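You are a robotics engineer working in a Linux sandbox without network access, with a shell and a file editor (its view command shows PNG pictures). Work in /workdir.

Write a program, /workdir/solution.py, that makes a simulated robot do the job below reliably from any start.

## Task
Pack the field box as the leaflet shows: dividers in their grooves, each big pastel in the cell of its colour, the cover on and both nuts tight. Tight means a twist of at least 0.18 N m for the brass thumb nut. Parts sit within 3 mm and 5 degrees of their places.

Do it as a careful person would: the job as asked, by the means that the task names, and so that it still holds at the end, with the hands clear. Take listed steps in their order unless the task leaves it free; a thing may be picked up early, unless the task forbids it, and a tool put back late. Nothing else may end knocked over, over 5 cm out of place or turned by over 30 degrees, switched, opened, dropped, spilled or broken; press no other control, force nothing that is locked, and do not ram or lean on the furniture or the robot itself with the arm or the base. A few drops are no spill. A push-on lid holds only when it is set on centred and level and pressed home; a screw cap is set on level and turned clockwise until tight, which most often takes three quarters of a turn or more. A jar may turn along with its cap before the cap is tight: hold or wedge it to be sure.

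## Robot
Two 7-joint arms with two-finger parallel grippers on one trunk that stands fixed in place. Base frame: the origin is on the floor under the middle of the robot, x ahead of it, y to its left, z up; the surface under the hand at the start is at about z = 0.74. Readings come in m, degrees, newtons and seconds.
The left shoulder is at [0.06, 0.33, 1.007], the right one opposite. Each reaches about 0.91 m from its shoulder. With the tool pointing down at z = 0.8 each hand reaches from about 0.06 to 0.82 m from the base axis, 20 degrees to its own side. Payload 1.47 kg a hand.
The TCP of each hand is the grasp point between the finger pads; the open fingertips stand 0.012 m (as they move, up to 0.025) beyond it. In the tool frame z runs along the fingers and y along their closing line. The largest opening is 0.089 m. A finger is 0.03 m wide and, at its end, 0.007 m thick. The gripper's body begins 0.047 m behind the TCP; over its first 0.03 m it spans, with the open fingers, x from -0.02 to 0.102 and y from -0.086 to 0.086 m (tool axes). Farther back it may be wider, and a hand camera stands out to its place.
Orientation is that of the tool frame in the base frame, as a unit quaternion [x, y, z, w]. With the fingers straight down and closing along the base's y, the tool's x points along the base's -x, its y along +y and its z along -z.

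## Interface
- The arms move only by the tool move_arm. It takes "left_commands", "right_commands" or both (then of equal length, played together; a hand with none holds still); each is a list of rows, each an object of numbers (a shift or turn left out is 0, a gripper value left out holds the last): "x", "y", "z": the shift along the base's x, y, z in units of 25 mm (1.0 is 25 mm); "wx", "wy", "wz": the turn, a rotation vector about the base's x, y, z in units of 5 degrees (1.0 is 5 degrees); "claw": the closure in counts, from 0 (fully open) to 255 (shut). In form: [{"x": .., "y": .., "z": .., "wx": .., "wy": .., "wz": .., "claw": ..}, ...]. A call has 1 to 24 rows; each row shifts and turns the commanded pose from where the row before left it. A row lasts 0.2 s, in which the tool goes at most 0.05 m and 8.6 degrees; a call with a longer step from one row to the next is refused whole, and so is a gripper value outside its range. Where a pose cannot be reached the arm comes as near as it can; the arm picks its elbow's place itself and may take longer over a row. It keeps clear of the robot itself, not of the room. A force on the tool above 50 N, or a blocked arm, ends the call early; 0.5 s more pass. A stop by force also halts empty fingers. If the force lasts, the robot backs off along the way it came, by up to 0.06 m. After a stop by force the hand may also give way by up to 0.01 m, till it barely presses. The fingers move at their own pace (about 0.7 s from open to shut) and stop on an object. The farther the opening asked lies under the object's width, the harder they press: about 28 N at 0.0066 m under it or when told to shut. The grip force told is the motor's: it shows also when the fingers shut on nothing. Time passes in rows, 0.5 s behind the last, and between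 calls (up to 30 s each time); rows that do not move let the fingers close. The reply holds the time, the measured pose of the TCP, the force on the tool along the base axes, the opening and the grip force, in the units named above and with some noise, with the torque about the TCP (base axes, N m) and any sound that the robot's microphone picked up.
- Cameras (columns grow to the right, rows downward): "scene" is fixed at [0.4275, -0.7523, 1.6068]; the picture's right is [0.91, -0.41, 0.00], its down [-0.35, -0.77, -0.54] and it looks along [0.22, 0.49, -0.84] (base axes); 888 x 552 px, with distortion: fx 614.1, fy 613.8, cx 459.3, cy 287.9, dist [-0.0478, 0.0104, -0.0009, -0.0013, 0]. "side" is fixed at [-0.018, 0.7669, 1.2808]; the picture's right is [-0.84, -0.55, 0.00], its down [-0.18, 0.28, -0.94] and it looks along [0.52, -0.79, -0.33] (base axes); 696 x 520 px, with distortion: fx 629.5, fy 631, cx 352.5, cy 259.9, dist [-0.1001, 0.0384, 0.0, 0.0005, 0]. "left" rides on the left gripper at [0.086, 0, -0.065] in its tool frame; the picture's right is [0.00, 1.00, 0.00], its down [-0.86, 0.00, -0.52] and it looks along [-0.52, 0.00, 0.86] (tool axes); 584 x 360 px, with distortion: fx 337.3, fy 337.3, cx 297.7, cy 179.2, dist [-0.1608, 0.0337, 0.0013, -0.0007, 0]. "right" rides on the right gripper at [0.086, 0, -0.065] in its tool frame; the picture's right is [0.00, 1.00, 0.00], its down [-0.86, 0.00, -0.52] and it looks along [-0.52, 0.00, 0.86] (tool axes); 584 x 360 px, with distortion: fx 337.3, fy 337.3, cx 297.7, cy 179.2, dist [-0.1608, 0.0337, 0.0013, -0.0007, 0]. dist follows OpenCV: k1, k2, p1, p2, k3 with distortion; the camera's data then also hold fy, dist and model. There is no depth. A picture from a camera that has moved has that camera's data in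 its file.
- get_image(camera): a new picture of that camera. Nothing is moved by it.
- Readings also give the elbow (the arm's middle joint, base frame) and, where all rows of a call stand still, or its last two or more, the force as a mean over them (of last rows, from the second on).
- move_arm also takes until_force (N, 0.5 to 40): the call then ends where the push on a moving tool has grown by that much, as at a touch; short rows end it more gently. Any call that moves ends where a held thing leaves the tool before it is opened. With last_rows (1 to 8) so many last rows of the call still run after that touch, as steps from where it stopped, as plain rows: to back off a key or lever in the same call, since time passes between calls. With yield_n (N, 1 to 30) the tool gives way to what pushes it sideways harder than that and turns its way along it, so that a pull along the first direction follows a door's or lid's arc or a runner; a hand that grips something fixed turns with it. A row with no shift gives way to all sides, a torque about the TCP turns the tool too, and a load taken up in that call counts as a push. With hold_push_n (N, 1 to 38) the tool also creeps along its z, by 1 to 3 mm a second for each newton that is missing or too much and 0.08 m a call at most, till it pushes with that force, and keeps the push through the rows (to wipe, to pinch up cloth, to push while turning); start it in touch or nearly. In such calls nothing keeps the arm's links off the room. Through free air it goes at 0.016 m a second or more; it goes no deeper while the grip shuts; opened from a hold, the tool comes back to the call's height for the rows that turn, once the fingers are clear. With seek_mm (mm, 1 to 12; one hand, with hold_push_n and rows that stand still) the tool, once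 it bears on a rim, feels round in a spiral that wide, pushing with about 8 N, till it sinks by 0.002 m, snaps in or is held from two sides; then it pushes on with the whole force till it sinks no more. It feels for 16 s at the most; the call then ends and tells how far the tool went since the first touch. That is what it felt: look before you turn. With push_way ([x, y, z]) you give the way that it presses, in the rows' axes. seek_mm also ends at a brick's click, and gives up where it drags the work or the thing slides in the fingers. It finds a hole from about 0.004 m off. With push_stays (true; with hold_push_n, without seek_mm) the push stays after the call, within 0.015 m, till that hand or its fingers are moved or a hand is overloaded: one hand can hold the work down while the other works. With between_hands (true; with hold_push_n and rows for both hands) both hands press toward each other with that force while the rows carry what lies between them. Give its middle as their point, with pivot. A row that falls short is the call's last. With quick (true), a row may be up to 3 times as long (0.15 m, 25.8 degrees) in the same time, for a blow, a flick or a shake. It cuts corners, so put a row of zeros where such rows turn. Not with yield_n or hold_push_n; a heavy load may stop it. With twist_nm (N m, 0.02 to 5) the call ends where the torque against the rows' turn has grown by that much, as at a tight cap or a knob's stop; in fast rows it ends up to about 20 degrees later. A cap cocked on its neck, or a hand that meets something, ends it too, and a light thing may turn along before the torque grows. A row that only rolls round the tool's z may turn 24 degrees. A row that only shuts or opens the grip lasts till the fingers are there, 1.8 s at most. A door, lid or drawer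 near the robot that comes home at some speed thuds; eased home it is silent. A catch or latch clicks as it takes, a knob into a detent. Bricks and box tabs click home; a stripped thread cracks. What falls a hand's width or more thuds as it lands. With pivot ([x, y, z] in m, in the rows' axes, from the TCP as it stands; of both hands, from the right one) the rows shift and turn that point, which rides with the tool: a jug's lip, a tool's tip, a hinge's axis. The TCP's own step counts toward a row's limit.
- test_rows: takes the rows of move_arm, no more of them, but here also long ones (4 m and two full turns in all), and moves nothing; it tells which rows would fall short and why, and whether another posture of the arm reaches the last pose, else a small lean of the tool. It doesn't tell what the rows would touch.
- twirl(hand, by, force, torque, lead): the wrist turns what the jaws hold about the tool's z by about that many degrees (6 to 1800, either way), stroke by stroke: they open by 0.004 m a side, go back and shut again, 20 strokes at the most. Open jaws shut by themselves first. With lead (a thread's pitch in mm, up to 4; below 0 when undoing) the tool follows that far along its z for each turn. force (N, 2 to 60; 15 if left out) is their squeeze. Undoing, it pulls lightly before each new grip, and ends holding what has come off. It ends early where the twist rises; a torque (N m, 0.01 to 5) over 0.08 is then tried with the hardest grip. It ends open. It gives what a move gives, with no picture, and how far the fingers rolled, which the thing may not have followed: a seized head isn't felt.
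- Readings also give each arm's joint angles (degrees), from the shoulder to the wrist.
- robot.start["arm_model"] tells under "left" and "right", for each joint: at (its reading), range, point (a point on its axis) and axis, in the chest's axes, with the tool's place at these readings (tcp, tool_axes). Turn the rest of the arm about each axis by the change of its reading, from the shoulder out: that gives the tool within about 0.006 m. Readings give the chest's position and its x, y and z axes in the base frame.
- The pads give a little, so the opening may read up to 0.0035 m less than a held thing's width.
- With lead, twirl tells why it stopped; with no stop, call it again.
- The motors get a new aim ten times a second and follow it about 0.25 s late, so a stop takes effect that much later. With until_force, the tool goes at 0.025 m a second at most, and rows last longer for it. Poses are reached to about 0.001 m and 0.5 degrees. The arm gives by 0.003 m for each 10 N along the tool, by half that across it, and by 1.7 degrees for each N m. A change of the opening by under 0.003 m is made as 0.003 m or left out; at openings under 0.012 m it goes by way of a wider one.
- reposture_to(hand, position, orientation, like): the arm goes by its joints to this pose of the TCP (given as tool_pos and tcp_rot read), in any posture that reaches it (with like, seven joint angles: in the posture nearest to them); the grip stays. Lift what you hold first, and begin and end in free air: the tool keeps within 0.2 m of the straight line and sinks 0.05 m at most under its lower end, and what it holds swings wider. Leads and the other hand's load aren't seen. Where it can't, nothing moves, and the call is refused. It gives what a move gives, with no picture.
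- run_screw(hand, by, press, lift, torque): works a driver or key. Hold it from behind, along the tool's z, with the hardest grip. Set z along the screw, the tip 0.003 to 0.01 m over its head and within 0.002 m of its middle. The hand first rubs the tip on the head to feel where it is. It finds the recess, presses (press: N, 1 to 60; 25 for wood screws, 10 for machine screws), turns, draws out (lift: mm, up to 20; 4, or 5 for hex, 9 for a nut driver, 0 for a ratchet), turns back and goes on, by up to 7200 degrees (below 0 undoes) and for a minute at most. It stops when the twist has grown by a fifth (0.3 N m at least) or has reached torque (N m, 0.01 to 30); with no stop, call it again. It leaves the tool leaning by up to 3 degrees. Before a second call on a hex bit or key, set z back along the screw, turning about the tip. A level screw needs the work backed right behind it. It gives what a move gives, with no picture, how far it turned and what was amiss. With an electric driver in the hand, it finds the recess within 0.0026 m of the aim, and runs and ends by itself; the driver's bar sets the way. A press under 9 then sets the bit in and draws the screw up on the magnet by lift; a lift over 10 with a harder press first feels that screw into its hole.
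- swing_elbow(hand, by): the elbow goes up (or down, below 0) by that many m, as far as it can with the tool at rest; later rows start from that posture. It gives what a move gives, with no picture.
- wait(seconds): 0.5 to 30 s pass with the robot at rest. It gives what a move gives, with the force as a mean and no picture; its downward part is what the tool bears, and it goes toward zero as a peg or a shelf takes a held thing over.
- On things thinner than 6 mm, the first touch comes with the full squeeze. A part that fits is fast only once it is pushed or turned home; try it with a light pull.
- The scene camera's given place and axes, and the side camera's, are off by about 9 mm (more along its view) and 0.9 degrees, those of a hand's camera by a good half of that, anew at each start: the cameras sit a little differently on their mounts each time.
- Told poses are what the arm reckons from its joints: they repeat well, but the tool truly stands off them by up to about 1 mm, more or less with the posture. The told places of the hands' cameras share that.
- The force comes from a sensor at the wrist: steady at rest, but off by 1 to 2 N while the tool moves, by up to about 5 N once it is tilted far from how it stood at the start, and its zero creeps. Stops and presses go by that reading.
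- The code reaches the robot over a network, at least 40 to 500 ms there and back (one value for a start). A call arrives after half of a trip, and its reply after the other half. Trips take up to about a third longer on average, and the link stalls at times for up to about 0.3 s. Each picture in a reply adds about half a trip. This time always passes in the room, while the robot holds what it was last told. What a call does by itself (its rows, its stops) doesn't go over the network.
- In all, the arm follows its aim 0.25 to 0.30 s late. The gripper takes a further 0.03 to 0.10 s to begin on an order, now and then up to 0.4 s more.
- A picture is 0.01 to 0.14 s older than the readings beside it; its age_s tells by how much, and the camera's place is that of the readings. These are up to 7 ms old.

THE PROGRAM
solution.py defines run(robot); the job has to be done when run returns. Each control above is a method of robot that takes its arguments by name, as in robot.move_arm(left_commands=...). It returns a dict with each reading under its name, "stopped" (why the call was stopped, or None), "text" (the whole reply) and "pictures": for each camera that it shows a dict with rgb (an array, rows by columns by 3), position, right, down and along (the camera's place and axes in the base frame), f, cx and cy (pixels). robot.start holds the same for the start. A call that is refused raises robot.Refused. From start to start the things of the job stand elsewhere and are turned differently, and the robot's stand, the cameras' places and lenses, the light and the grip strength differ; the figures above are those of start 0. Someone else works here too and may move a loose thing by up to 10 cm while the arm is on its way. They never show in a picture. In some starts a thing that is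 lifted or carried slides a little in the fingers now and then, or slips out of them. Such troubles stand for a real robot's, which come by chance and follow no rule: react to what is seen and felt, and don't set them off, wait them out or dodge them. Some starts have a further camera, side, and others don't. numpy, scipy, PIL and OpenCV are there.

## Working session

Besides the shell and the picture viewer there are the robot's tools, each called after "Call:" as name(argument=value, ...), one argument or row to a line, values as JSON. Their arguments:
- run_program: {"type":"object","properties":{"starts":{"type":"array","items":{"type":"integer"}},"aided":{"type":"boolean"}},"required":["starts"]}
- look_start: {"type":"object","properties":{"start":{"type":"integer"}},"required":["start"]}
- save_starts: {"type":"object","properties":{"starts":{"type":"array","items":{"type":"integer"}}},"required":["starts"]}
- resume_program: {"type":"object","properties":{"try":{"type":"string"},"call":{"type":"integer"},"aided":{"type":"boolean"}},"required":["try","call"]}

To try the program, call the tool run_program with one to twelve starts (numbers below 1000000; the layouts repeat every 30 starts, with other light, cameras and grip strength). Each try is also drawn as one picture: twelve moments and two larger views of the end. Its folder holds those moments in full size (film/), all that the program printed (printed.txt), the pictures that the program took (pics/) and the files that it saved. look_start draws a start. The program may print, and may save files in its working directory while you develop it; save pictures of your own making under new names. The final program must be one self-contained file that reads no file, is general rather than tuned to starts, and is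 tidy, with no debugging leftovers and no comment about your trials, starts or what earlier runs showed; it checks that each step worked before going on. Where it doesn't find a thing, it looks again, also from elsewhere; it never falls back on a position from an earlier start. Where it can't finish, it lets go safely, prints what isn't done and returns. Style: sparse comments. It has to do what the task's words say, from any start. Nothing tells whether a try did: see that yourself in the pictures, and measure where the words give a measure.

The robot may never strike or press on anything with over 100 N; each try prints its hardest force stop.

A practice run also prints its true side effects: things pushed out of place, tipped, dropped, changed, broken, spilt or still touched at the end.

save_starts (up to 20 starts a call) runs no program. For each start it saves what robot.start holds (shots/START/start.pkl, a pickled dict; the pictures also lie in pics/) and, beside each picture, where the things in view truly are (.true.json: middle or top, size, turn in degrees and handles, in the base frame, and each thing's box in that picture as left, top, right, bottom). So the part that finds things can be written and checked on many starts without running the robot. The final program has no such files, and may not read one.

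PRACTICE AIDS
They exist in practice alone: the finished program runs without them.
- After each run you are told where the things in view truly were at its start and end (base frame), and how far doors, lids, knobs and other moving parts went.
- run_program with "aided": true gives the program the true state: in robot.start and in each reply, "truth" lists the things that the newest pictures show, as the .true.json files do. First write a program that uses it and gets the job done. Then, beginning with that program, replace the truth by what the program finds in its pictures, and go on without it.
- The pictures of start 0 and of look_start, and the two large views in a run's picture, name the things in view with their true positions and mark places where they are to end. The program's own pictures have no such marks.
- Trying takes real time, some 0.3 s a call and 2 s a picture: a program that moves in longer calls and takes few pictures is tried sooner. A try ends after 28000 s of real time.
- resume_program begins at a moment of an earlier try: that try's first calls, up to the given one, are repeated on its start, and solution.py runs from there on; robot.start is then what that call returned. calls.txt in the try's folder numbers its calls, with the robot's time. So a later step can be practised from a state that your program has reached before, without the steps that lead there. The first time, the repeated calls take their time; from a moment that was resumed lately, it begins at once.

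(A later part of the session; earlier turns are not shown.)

```bash
cd /workdir; cat src/g_job.py | head -420
```

```text
# ---------------------------------------------------------------- the job

PARKED = np.array([0.35, 0.4, 1.0])
HANDOVER = frame((0.57, -0.05, 0.94), spin(Z, -90))


def spiral(count):
    """Offsets to try one after another, about a millimetre apart and the smallest first."""
    steps = np.arange(count)
    return MM * np.sqrt(steps)[:, None] * np.c_[np.cos(2.4 * steps), np.sin(2.4 * steps), 0 * steps]


class Job:
    def __init__(self, robot):
        self.robot, self.arm, self.helper = robot, Arm(robot, "right"), Arm(robot, "left")
        self.mount, self.light, self.box, self.box_lost = MOUNT, (128.0, 1.0), None, False
        self.load = self.held = None
        self.long = [Divider("long divider", frame(turn=spin(Z, 90)), (-74.5, 0), 88.8, (-44, 0, 44), 0, 60)]
        self.shorts = [Divider("short divider", frame(y * MM * Y), (8, -90.5), 72.6, (0,), -25, 50) for y in (44, 0, -44)]
        self.pastels = [Pastel(colour, None) for colour in PAINTS]
        self.cover = Cover("cover", frame(6 * MM * Z))
        self.nuts = [Nut("nut", frame((0, y * MM, 13.5 * MM))) for y in (-100, 100)]
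        self.dividers = self.long + self.shorts
        self.parts = [self.cover, *self.pastels, *self.dividers, *self.nuts]

    # ---- moving and looking

    @property
    def safe_height(self):
        if self.box is None:
            return 0.95
        tops = [apply(T, grid_on(bounds, (2, 2, 2)))[:, 2].max() for T, bounds in self.solids(self.load and self.load[0])]
        return max(self.box[2, 3] + 66 * MM, max(tops) + 34 * MM)

    def go(self, T, width=None):
        """Travels to a pose over the top of everything."""
        height = self.safe_height
        if self.arm.T[2, 3] < height - 3 * MM:
            self.arm.rise(height - self.arm.T[2, 3], 15 * MM)
        over = shifted(T, max(height - T[2, 3], 0) * Z)
        self.arm.move(over, width)
        if over[2, 3] > T[2, 3] + MM:
            self.arm.move(T, step=15 * MM)

    def unfold(self):
        """Brings the right arm into its elbow-up posture, high over the table."""
        self.arm.rise(max(0.95 - self.arm.T[2, 3], 0), 30 * MM)
        self.arm.posture(frame((0.58, -0.25, 0.98), attitude(0)), (9, 12, 0, 100, 0, 65, 9))

    def view(self):
        picture = self.robot.get_image(camera="right")["pictures"]["right"]
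        return View(picture, self.arm.width, self.mount, self.light)

    def look(self, point, distance, yaw, lean, aside=0.0):
        T = outlook(np.asarray(point, float), distance, yaw, lean, aside)
        self.go(shifted(T, max(self.safe_height - T[2, 3], 0) * Z), OPEN)
        return self.view()

    def overview(self, x, ys):
        return [self.look((x, y, 0.74), 0.42, 0, 31) for y in ys]

    def stereo(self, T, distance=0.185):
        """Two views of a pose, one from each side of its x axis."""
        side = azimuth(T[:3, 3])
        yaw = side + wrapped(heading(T[:3, 1] if abs(T[2, 0]) > 0.9 else np.cross(Z, T[:3, 0])) - 90 - side, 180)
        return [self.look(T[:3, 3], distance, yaw, 12, aside) for aside in (-0.07, 0.07)]

    # ---- the box

    def find_box(self, views, centre, radius):
        found = []
        for view in views:
            level = view.image.mean(2)
            dark = np.clip(2.2 - 2.4 * level / np.percentile(level, 65), 0, 1).astype(np.float32)
            found += scan([view], [dark], centre, radius, (0.16, 0.22), np.arange(-45, 46, 3), border=12 * MM)
        T, score = best(found)
        if score < 0.3:
            raise Trouble("the box is not in sight")
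        guesses = [T @ frame((x * MM, y * MM, 0)) for x in (-10, 0, 10) for y in (-24, -12, 0, 12, 24)]
        return best(fit(views, BOX, guess, spread((10, 10, 4), (0.01, 0.01, 4)), (12, 8, 5, 3)) for guess in guesses)[0]

    def settle_in(self, x, ys):
        """Finds the box, calibrates the hand camera on it and reads the colours of its cells."""
        wide = self.overview(x, ys)
        self.mount = mount_from_fingers(wide)
        for view in wide:
            view.mount = self.mount
        self.box = self.find_box(wide, np.array([x, np.mean(ys), 0.784]), 0.4)
        close = [self.look(self.box[:3, 3], 0.23, 0, 28)]
        self.box = self.find_box(close, self.box[:3, 3], 0.06)
        close += [self.look(self.box[:3, 3], 0.2, yaw, lean) for yaw, lean in ((80, 15), (135, 10), (0, 5), (-90, 15), (-125, 15))]
        self.mount, self.box, agreement = calibrate(wide + close, self.box)
        if agreement < 0.78:
            raise Trouble("the box does not look as it should")

        def colours(views, bounds):
            points = apply(self.box, grid_on(bounds, (30, 30, 2)))
            return np.concatenate([view.colours(points) for view in views])

        white = np.median(colours(wide, block((-210, -95), (-370, 370), (-33, -33))), 0)
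        table = np.median(tint_of(colours(wide, block((-300, -225), (-370, 370), (-44, -44))) / white), 0)
        self.light = white, np.clip(TABLE_TINT / np.linalg.norm(table), 0.7, 1.5)
        smudges = []
        for cell in CELLS:
            tints = self.light[1] * tint_of(colours(close[:1], slab(14, 7, (-25, -25)) + cell) / white)
            smudges.append(tints.mean(0))
        misfit = np.linalg.norm(np.array([PAINTS[p.colour] for p in self.pastels])[:, None] - 1.3 * np.array(smudges), axis=2)
        for pastel, cell in zip(self.pastels, linear_sum_assignment(misfit ** 2)[1]):
            pastel.target = frame(CELLS[cell] + (FLOOR + pastel.rise) * Z)
        self.pastels.sort(key=lambda pastel: tuple(-pastel.target[:2, 3]))
        for view in wide:
            view.light = self.light
        self.sight_all(wide)

    def refit_box(self, views, covers=()):
        box, agreement = fit(views, BOX, self.box, spread((3, 3, 0.5), (0.001, 0.001, 1)), (7, 4, 2.5, 2.5), covers=covers)
        self.box_lost = agreement < 0.4
        if self.box_lost:
            raise Trouble("the box is not where it was")
        self.box = box

    def refind_box(self):
        views = [self.look(self.box[:3, 3], 0.3, 0, 25, aside) for aside in (-0.08, 0.08)]
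        self.box = self.find_box(views, self.box[:3, 3], 0.13)
        self.refit_box(self.stereo(self.box))

    def ground(self, points):
        return np.array([self.box[2, 3] + (FLOOR if within(self.box, BATTENS, point) else
                                           BOARD if within(self.box, PACKING_BOARD, point) else TABLE) for point in points])

    def solids(self, skip=None):
        solids = [(self.box, bounds) for bounds in (PACKING_BOARD, BATTENS, CRADLES, *WALLS, *STUDS)]
        solids += [(part.home, part.stand) for part in self.dividers if part.home is not None]
        return solids + [solid for part in self.parts if part is not skip for solid in part.solids()]

    def covers(self, skip):
        """What can hide a part."""
        return ([(self.box, WALLS)] + [(part.pose, part.bulk) for part in self.dividers if part.done and part is not skip]
                + [(part.home, part.battens) for part in self.dividers if part.home is not None and isinstance(skip, Divider)])

    # ---- finding the parts

    def taken(self, part, place):
        """Whether what shows at this place is something else."""
        local = apply(inverse(self.box), place)
        if local[0] > PACKING_BOARD[1, 0] + 30 * MM:
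            return True
        solids = [(other.pose, other.bulk[-1]) for other in self.parts if other is not part and other.pose is not None]
        if part.strayed is not None:
            return any((np.abs(apply(inverse(T), place) - bounds.mean(0)) < np.ptp(bounds, axis=0) / 2 + 2 * MM).all() for T, bounds in solids)
        solids += [(other.home, other.stand) for other in self.dividers if other is not part and other.home is not None]
        return within(self.box, BATTENS, place, -5 * MM) or any(within(*solid, place, 4 * MM) for solid in solids)

    def sunken(self, part, T):
        points = apply(T, part.shape.points[::5])
        return any(z < (BOARD if within(self.box, BOARD_TOP, point) else TABLE) - 5 * MM
                   for point, z in zip(points, points[:, 2] - self.box[2, 3]))

    def unexplained(self, part, view):
        """The mask of a divider's wood with the table and the known wooden things dimmed."""
        known = [solid for other in [self.cover, *self.dividers] if other is not part for solid in other.solids()]
        known += [(other.home, other.stand) for other in self.dividers if other.home is not None]
        new = view.covered([(self.box, BOARD_TOP)]) * (1 - view.covered(known))
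        return part.masks([view])[0] * (0.3 + 0.7 * new)

    def candidates(self, part, views, centre, radius):
        """Rough poses where something like the part shows, the likeliest first."""
        masks, sweeps = part.masks(views), []
        if part.strayed is None:
            sweeps = [([view], [mask], BOARD) for view, mask in zip(views, masks)]
        elif isinstance(part, Divider):
            masks = [self.unexplained(part, view) for view in views]
        found = []
        for seen, images, height in sweeps or [(views, masks, height * MM) for height in range(-52, 34, 11)]:
            found += scan(seen, images, np.r_[centre[:2], self.box[2, 3] + height + part.rise], radius, part.size, part.yaws, 8)
        return [(T, score) for T, score in ranked(found) if not self.taken(part, T[:3, 3])]

    def sight(self, part, views, centre, radius):
        """Seeks the part near a place and measures its pose; tells whether it is there."""
        strayed = part.strayed is not None
        measure = functools.partial(part.tumbled, covers=self.covers(part)) if strayed else part.measure
        results, tried, least = [], [], 0.15 if strayed else 0.3
        for T, score in self.candidates(part, views, centre, radius):
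            if score < least or len(tried) == 4 + 4 * strayed:
                break
            if strayed and any(apart(T, other) < 15 * MM for other in tried):
                continue
            tried.append(T)
            T, agreement = measure(views, T, self.ground)
            if agreement > part.least and not self.taken(part, apply(T, part.bulk[-1].mean(0))) and not self.sunken(part, T):
                results.append((T, score * agreement ** 4))
                least = max(least, 0.8 * score * agreement)
        if not results:
            return False
        part.pose = best(results)[0]
        if isinstance(part, Divider) and not strayed:
            part.home = part.pose
        return True

    def sight_all(self, views):
        for part in self.parts:
            if part.pose is None and part.strayed is None:
                self.sight(part, views, apply(self.box, (-0.1, 0, 0)), 0.5)

    def search(self, part, attempt):
        """Seeks a part round where it was lost, or all over the table."""
        x, y = self.box[:2, 3]
        if part.strayed is not None and attempt % 2 == 0:
            centre = np.r_[part.strayed[:2], self.box[2, 3] + BOARD]
            views = [self.look(centre, 0.27, yaw + 20 * attempt, 15, aside) for yaw, aside in ((0, -0.08), (0, 0.08), (-70, 0))]
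            return self.sight(part, views, centre, 0.17)
        near, ys = ((0.1, (-0.3, 0, 0.27)), (0.2, (0.2, -0.1, -0.4)), (0.04, (-0.4, -0.15, 0.15)))[attempt % 3]
        views = self.overview(x - near, y + np.array(ys))
        self.sight_all(views)
        if part.pose is None:
            part.strayed = self.box[:3, 3] if part.strayed is None else part.strayed
            self.sight(part, views, apply(self.box, (-0.1, 0, 0)), 0.5)

    def locate(self, part):
        """Measures the part from close by, seeking it from afar when it is not where it was."""
        attempts = itertools.count()
        for _ in range(7):
            if part.pose is None:
                self.search(part, next(attempts))
            if part.pose is None:
                continue
            before = part.pose
            views = self.stereo(before)
            if not self.sight(part, views, before[:3, 3], 0.03) and not self.sight(part, views, before[:3, 3], 0.13):
                part.pose = None
            elif apart(before, part.pose) < 20 * MM:
                for other in self.pastels + self.nuts:
                    if other is not part and not other.done and other.pose is not None and apart(other.pose, part.pose) < 85 * MM:
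                        self.sight(other, views, other.pose[:3, 3], 0.03)
                return
        raise Trouble("it is not in sight")

    def check(self, part, views, leniency=1.0):
        """Measures whether the part sits at its place."""
        target = self.box @ part.target
        T, agreement = part.at(views, target, covers=self.covers(part))
        part.pose, part.strayed = T if agreement > 0.45 else None, target[:3, 3]
        part.done = agreement > 0.45 and (np.abs(untwist(inverse(target) @ T)) < leniency * part.slack).all()

    def into_box(self, T):
        """Two views that see over the box's far wall."""
        views = self.stereo(shifted(T, -35 * MM * X))
        self.refit_box(views)
        return views

    def review(self):
        """Looks over all that is in the box once more."""
        for x in (36 * MM, -36 * MM):
            views = self.into_box(self.box @ frame(x * X))
            for part in [pastel for pastel in self.pastels if pastel.target[0, 3] * x > 0] + self.dividers * (x > 0):
                self.check(part, views, 1.3)

    def near_place(self, part):
        return part.pose is not None and apart(part.pose, self.box @ part.target) < 12 * MM

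    # ---- taking a part

    def goal(self, part, tool):
        """The pose of the part at its place that suits a hand holding it like this."""
        poses = [turned(self.box @ part.target, flip) for flip in part.flips]
        poses = [T for T in poses if reachable(T @ tool) and reachable(shifted(T @ tool, 25 * MM * Z))]
        return min(poses, key=lambda T: abs(swivel(T @ tool) + 20), default=None)

    def choose(self, part):
        """The best grasp that has room; one that can't go to the part's place serves to lay it out."""
        near = [(T, bounds) for T, bounds in self.solids(part) if within(T, bounds, part.pose[:3, 3], 0.2)]
        relief, options = Relief(self.box, near), []
        for pose, way in part.grasps():
            T = pose @ way.tool
            if T[2, 2] < -0.4:
                options.append((way.cost + abs(swivel(T)) / 300, T, way))
        fallback = None
        for cost, T, way in sorted(options, key=lambda option: option[0]):
            if fallback and cost > fallback[0] + 4:
                break
            if not reachable(T) or not reachable(T @ frame(-50 * MM * Z)) or relief.room(T, way.opening, way.width) < 0.8 * MM - way.further / 2:
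                continue
            if way.final and self.goal(part, way.tool) is not None:
                return T, way
            fallback = fallback or (cost, T, way._replace(final=False))
        if not fallback:
            raise Trouble("the fingers have no room round it")
        return fallback[1:]

    def reach_for(self, T, way):
        """Feels the last stretch to a grasp."""
        arm = self.arm
        arm.feel(T @ frame(-8 * MM * Z), 6, 5 * MM)
        if arm.feel(T @ frame(way.further * Z), 3, 1.5 * MM):
            if apart(arm.T, T) > 3.5 * MM:
                raise Trouble("the fingers met something")
            arm.rise(MM)

    def seize(self, part, way, T):
        arm = self.arm
        arm.seize(way.width)
        self.load, self.held = (part, way), part.gripped(inverse(arm.T) @ T @ inverse(way.tool), way)

    def grasp_point(self):
        """Where the fingertips are in the frame of the held part."""
        return apply(inverse(self.held), tip(self.arm.width) * Z)

    def take(self, part):
        T, way = self.choose(part)
        self.go(T @ frame(-50 * MM * Z), way.opening)
        seen, agreement = part.follow([self.view()], part.pose, spread(3, 1), (10, 6, 4, 2.5), covers=self.covers(part))
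        if agreement < 0.35 or apart(seen, part.pose) > 3 * MM:
            raise Trouble("it has moved")
        self.reach_for(T, way)
        self.seize(part, way, T)

    def cell_of(self, part):
        """The pose at the middle of the cell that a pastel lies in, if any."""
        place = apply(inverse(self.box), part.pose[:3, 3])
        for cell in CELLS:
            if isinstance(part, Pastel) and (np.abs(place - cell) < (8 * MM, 14 * MM, 1)).all() and place[2] < -11 * MM:
                return self.box @ frame((place[0], cell[1], FLOOR + part.rise))
        return None

    def pinch(self, part, pose):
        """Grips a pastel in a cell by its back; one that lies against a wall is first drawn to the middle."""
        arm = self.arm
        way = max(part.pinches, key=lambda way: reachable(pose @ way.tool) + 2 * (self.goal(part, way.tool) is not None))
        T = pose @ way.tool
        self.go(shifted(T, 20 * MM * Z), way.opening)
        for _ in range(5):
            arm.lower(T[2, 3] - 2 * MM, 2.5)
            if arm.T[2, 3] < T[2, 3] + 3 * MM:
                break
            arm.grip(12.5 * MM)
            arm.grip(way.opening)
        self.seize(part, way, T)

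    def stand_up(self, part):
        """Rights a divider: the left hand takes its end, rolls it upright and hands it back."""
        arm, helper, way = self.arm, self.helper, part.holds[2]
        if self.grasp_point()[0] < -20 * MM:
            self.held = turned(self.held, 180)
        offered = min((rolled(HANDOVER, roll) for roll in (0, 90, 180, 270)), key=lambda T: (T @ inverse(self.held))[2, 2])
        by_end = max((turned(part.by_end.tool, flip) for flip in (0, 180)), key=lambda tool: (offered @ tool)[:3, 0] @ (X - Z))
        end = offered @ by_end
        helper.posture(end @ frame(-70 * MM * Z), (-68, 95, 81, 122, -3, 35, -6 - 90 * end[2, 0]))
        helper.grip(part.by_end.opening)
        self.go(offered @ inverse(self.held))
        if helper.feel(end, 5, 5 * MM):
            raise Trouble("the left hand met it")
        helper.seize(part.by_end.width)
        self.release(40 * MM, 60 * MM)
        helper.move(HANDOVER @ by_end)
        T = helper.T @ inverse(by_end) @ way.tool
        arm.move(T @ frame(-50 * MM * Z), way.opening)
        self.reach_for(T, way)
        self.seize(part, way, T)
        self.park_helper()

    def park_helper(self):
        helper = self.helper
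        helper.grip(30 * MM)
        helper.move(helper.T @ frame(-70 * MM * Z), step=15 * MM)
        helper.posture(frame(PARKED, attitude(0)), (-14, -10, 0, 110, 0, 70, -14))

    def check_hold(self, part):
        """Measures how the part lies in the fingers now."""
        view = self.view()
        T, agreement = part.in_hand(view, view.tool @ self.held)
        if agreement < 0.25:
            raise Trouble("it does not lie in the fingers as it should")
        self.held = inverse(view.tool) @ T
        return view, [(T, part.bulk)]

    def release(self, opening, back=28 * MM):
        part, _ = self.load
        part.pose, self.load = self.arm.T @ self.held, None
        self.arm.grip(opening)
        self.arm.move(self.arm.T @ frame(-back * Z), step=7 * MM)

    def lay_out(self):
        """Sets the held part down on a free spot of the board, as level as the hand allows."""
        part, way = self.load
        relief = Relief(self.box, self.solids(part))
        spots = apply(self.box, grid_on(block((-188, -98), (-330, 330), (-33, -33)), (10, 45, 2))[::2])
        spots = spots[relief.heights(spots, 38 * MM) < spots[:, 2] + MM]
        spots = sorted(spots, key=lambda spot: np.linalg.norm(spot - self.arm.T[:3, 3]))
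        level = Rotation.from_matrix(part.levelling(self.arm.T @ self.held)).as_rotvec(degrees=True)
        for share, spot, yaw in itertools.product(np.linspace(1, 0, 11), spots[::2], (90, -90, 60, -60, 0, 120, -120)):
            turn = spin(level, share) @ self.arm.T[:3, :3]
            turn = spin(Z, yaw + 90 - heading(turn[:, 1])) @ turn
            if turn[2, 0] < -0.52 or turn[2, 2] > -0.5:
                continue
            T = frame(spot - turn @ self.held[:3, 3], turn)
            points = apply(T @ self.held, part.shape.points)
            T[2, 3] += spot[2] - points[:, 2].min()
            if relief.heights(points, 20 * MM).max() > spot[2] + MM or not reachable(T) or not reachable(shifted(T, 70 * MM * Z)):
                continue
            room = relief.room(T, way.opening, way.width)
            if room > -6 * MM:
                T = shifted(T, max(-room, 0) * Z)
                self.go(shifted(T, 12 * MM * Z))
                self.arm.feel(shifted(T, -4 * MM * Z))
                part.strayed = spot
                return self.release(way.opening)
        raise Trouble("there is no free spot to set it down")

    def put_back(self):
        """Returns the held part to where it came from."""
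        part, way = self.load
        pose = part.home if isinstance(part, Divider) and way.final and part.home is not None else part.pose
        T = min((turned(pose, flip) @ inverse(self.held) for flip in (0, 180)), key=lambda T: abs(swivel(T)))
        self.go(shifted(T, 25 * MM * Z))
        self.arm.feel(shifted(T, -2 * MM * Z))
        part.strayed = None if pose is getattr(part, "home", None) else pose[:3, 3]
        self.release(way.opening)
```

```bash
cd /workdir; sed -n 420,640p src/g_job.py
```

```text
    # ---- putting the parts in place

    def hover(self, part, way, height):
        """Brings the part over its place and looks at both."""
        self.go(shifted(self.goal(part, way.tool) @ inverse(self.held), height * Z))
        view, covers = self.check_hold(part)
        if isinstance(part, (Divider, Pastel)):
            self.refit_box([view], covers)
        return view, covers

    def sink(self, part, way, entry, slack, offsets):
        """Lowers the part to its place. Where it rubs, the aim gives way; where it meets a rim, the next offset is tried."""
        arm, offsets = self.arm, list(offsets)
        goal, free = self.goal(part, way.tool) @ inverse(self.held), arm.weigh()
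        for _ in range(len(offsets) + 12):
            aim = shifted(goal, goal[:3, :3] @ offsets[0] * (1, 1, 0))
            T = shifted(aim, (entry + 2 * MM) * Z)
            arm.move(T, step=3 * MM)
            arm.steer(T, apply(self.held, part.guides), 0.3 * MM)
            if not arm.lower(T[2, 3] - 5 * MM, 2, 0.9 * MM) and arm.weigh()[2] < free[2] + 0.8:
                arm.lower(goal[2, 3] - 5 * MM, 3)
                height = arm.T[2, 3] - goal[2, 3]
                if height < slack:
                    return True
                if height < entry - 3 * MM:
                    goal, entry, offsets = aim, height, list(spiral(8) * 0.3)
            push = (arm.weigh() - free) * (1, 1, 0)
            if np.linalg.norm(push) > 0.8:
                goal = shifted(goal, 0.5 * MM * unit(push))
            else:
                del offsets[0]
            arm.rise(4 * MM, 2 * MM)
            if not offsets:
                break
        return False

    def square(self, part, way):
        """Presses the divider down on a wall of the box, which levels it and tells how deep it is held."""
        T = self.goal(part, way.tool) @ inverse(self.held)
        T = frame(apply(self.box, np.r_[part.rest, 0]) * (1, 1, 0) + (T[2, 3] + 25 * MM) * Z, T[:3, :3])
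        self.go(shifted(T, 14 * MM * Z))
        if not self.arm.lower(T[2, 3] - 18 * MM, 12, 2 * MM) or self.arm.T[2, 3] < T[2, 3] - 5 * MM:
            raise Trouble("it does not lie in the fingers as it should")
        pose = self.arm.T @ self.held
        self.held = inverse(self.arm.T) @ frame(np.r_[pose[:2, 3], self.box[2, 3] + 25 * MM], part.levelling(pose) @ pose[:3, :3])

    def put_divider(self, part, way):
        for offsets in np.split(spiral(16) * (0.5, 0.25, 0), 4):
            self.square(part, way)
            self.hover(part, way, 33 * MM)
            if not 18 * MM < self.grasp_point()[0] < 50 * MM:
                raise Trouble("it has slid in the fingers")
            if self.sink(part, way, 25 * MM, 2 * MM, offsets):
                self.release(14 * MM)
                views = self.stereo(self.box @ part.target)
                self.refit_box(views)
                return self.check(part, views)
        raise Trouble("it does not go in")

    def put_pastel(self, part, way):
        """The fingers don't reach the cell's floor, so it falls the last bit and is then pinched to the middle."""
        arm = self.arm
        self.hover(part, way, 38 * MM)
        T = self.goal(part, way.tool) @ inverse(self.held)
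        ribs = np.concatenate([grid_on(bounds, (2, 2, 2)) for bounds in hand_blocks(way.width)[1::3]])
        T[2, 3] += self.box[2, 3] - MM - apply(T, ribs)[:, 2].min()
        arm.move(shifted(T, 22 * MM * Z), step=4 * MM)
        if arm.feel(T, 3, 1.5 * MM) and apart(arm.T, T) > 5 * MM:
            raise Trouble("it does not go into its cell")
        for opening in (25.5 * MM, 12.5 * MM):
            arm.grip(opening)
            arm.weigh()
        self.release(25 * MM)
        self.check(part, self.into_box(self.box @ part.target))

    def put_cover(self, part, way):
        self.hover(part, way, 28 * MM)
        if not self.sink(part, way, 19 * MM, 6 * MM, spiral(16) * 0.5):
            raise Trouble("it does not go on")
        self.release(OPEN)
        self.check(part, self.stereo(self.box @ part.target))

    def put_nut(self, part, way):
        view, covers = self.hover(part, way, 36 * MM)
        stud, _ = fit([view], STUD, self.box @ part.target, spread((1, 1, 0.01), 0.001), (8, 5, 3, 2.5), covers=covers)
        part.target = inverse(self.box) @ stud
        if not self.sink(part, way, 13 * MM, 11 * MM, spiral(12) * 0.4):
            raise Trouble("it does not go on its stud")
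        self.release(way.opening, 0)
        self.tighten(part, 6 * MM)

    def tighten(self, part, height):
        """Turns a nut down from that height until it is tight, setting the hand straight every second turn."""
        arm, way = self.arm, part.turning
        T = self.goal(part, way.tool) @ way.tool
        for turns in range(0, 12, 2):
            arm.move(shifted(T, max(height - turns * MM, MM) * Z), way.opening, 3 * MM)
            stopped = arm.call("twirl", hand="right", by=720, torque=0.25, lead=1.0)
            if stopped:
                break
        arm.grip(way.opening)
        arm.rise(28 * MM, 7 * MM)
        self.check(part, self.stereo(self.box @ part.target))
        part.done = part.done and "torque" in (stopped or "")

    def retighten(self, part):
        """Backs off a nut that sits on its stud, which frees one that is cocked, and turns it down again."""
        way = part.turning
        height = np.clip(part.pose[2, 3] - (self.box @ part.target)[2, 3], MM, 8 * MM)
        T = shifted(self.goal(part, way.tool) @ way.tool, height * Z)
        self.go(T @ frame(-25 * MM * Z), way.opening)
        self.reach_for(T, way)
        self.arm.call("twirl", hand="right", by=-450, lead=-1.0)
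        self.tighten(part, min(height + MM, 6 * MM))

    # ---- the course of the work

    def advance(self, part, put):
        """One go at bringing a part to its place, or to where it can be taken better."""
        if self.arm.contorted():
            self.unfold()
        if self.box_lost:
            self.refind_box()
        if not self.near_place(part):
            self.locate(part)
        if isinstance(part, Nut) and self.near_place(part):
            return self.retighten(part)
        cell = self.cell_of(part)
        if cell is None:
            self.take(part)
        else:
            self.pinch(part, cell)
        self.arm.rise(14 * MM, 4 * MM)
        if isinstance(part, Divider) and not self.load[1].final:
            self.stand_up(part)
        return put(*self.load) if self.load[1].final else self.lay_out()

    def recover(self, part):
        """Sets down what the hands still hold and gets them clear."""
        arm, helper = self.arm, self.helper
        for set_down in (self.lay_out, self.put_back)[isinstance(part, Cover) or isinstance(part, Divider) and bool(self.load) and self.load[1].final:]:
            if arm.holding:
                with contextlib.suppress(Trouble):
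                    set_down()
        if self.load:
            part.pose, part.strayed, self.load = None, (arm.T @ self.held)[:3, 3], None
        elif helper.T[2, 2] > -0.5 or self.near_place(part):
            part.pose, part.strayed = None, part.pose[:3, 3]
        if arm.holding:
            arm.grip(arm.width + 8 * MM)
        arm.rise(max(self.safe_height - arm.T[2, 3], 0))
        if helper.T[2, 2] > -0.5:
            self.park_helper()

    def pack(self, parts, put):
        """Works on each of the parts until it is seen at its place; tells whether all are."""
        for _, part, _ in itertools.product(range(2), parts, range(6)):
            if not part.done:
                try:
                    self.advance(part, put)
                except Trouble as trouble:
                    print(f"{part.name}: {trouble}")
                    with contextlib.suppress(Trouble):
                        self.recover(part)
        return all(part.done for part in parts)

    def prepare(self):
        for x, ys in ((0.63, (-0.55, -0.25, 0.05)), (0.68, (0.0, -0.2, -0.45)), (0.57, (-0.5, -0.2, 0.1))):
            try:
                self.helper.move(frame(PARKED, self.helper.T[:3, :3]))
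                self.unfold()
                return self.settle_in(x, ys)
            except Trouble as trouble:
                print(f"box: {trouble}")
                self.box = None
        raise Trouble("the box was not found")

    def fill(self):
        stages = (self.long, self.put_divider), (self.shorts, self.put_divider), (self.pastels, self.put_pastel)
        for _ in range(4):
            if not all(self.pack(*stage) for stage in stages):
                return False
            with contextlib.suppress(Trouble):
                self.review()
                if all(part.done for parts, _ in stages for part in parts):
                    return True
        return False

    def work(self):
        self.prepare()
        if self.fill() and self.pack([self.cover], self.put_cover):
            self.pack(self.nuts, self.put_nut)


def run(robot):
    job = Job(robot)
    try:
        job.work()
    except Trouble as trouble:
        print(trouble)
    undone = [part.name for part in job.parts if not part.done]
    print("Not done: " + ", ".join(undone) if undone else "The field box is packed.")
```

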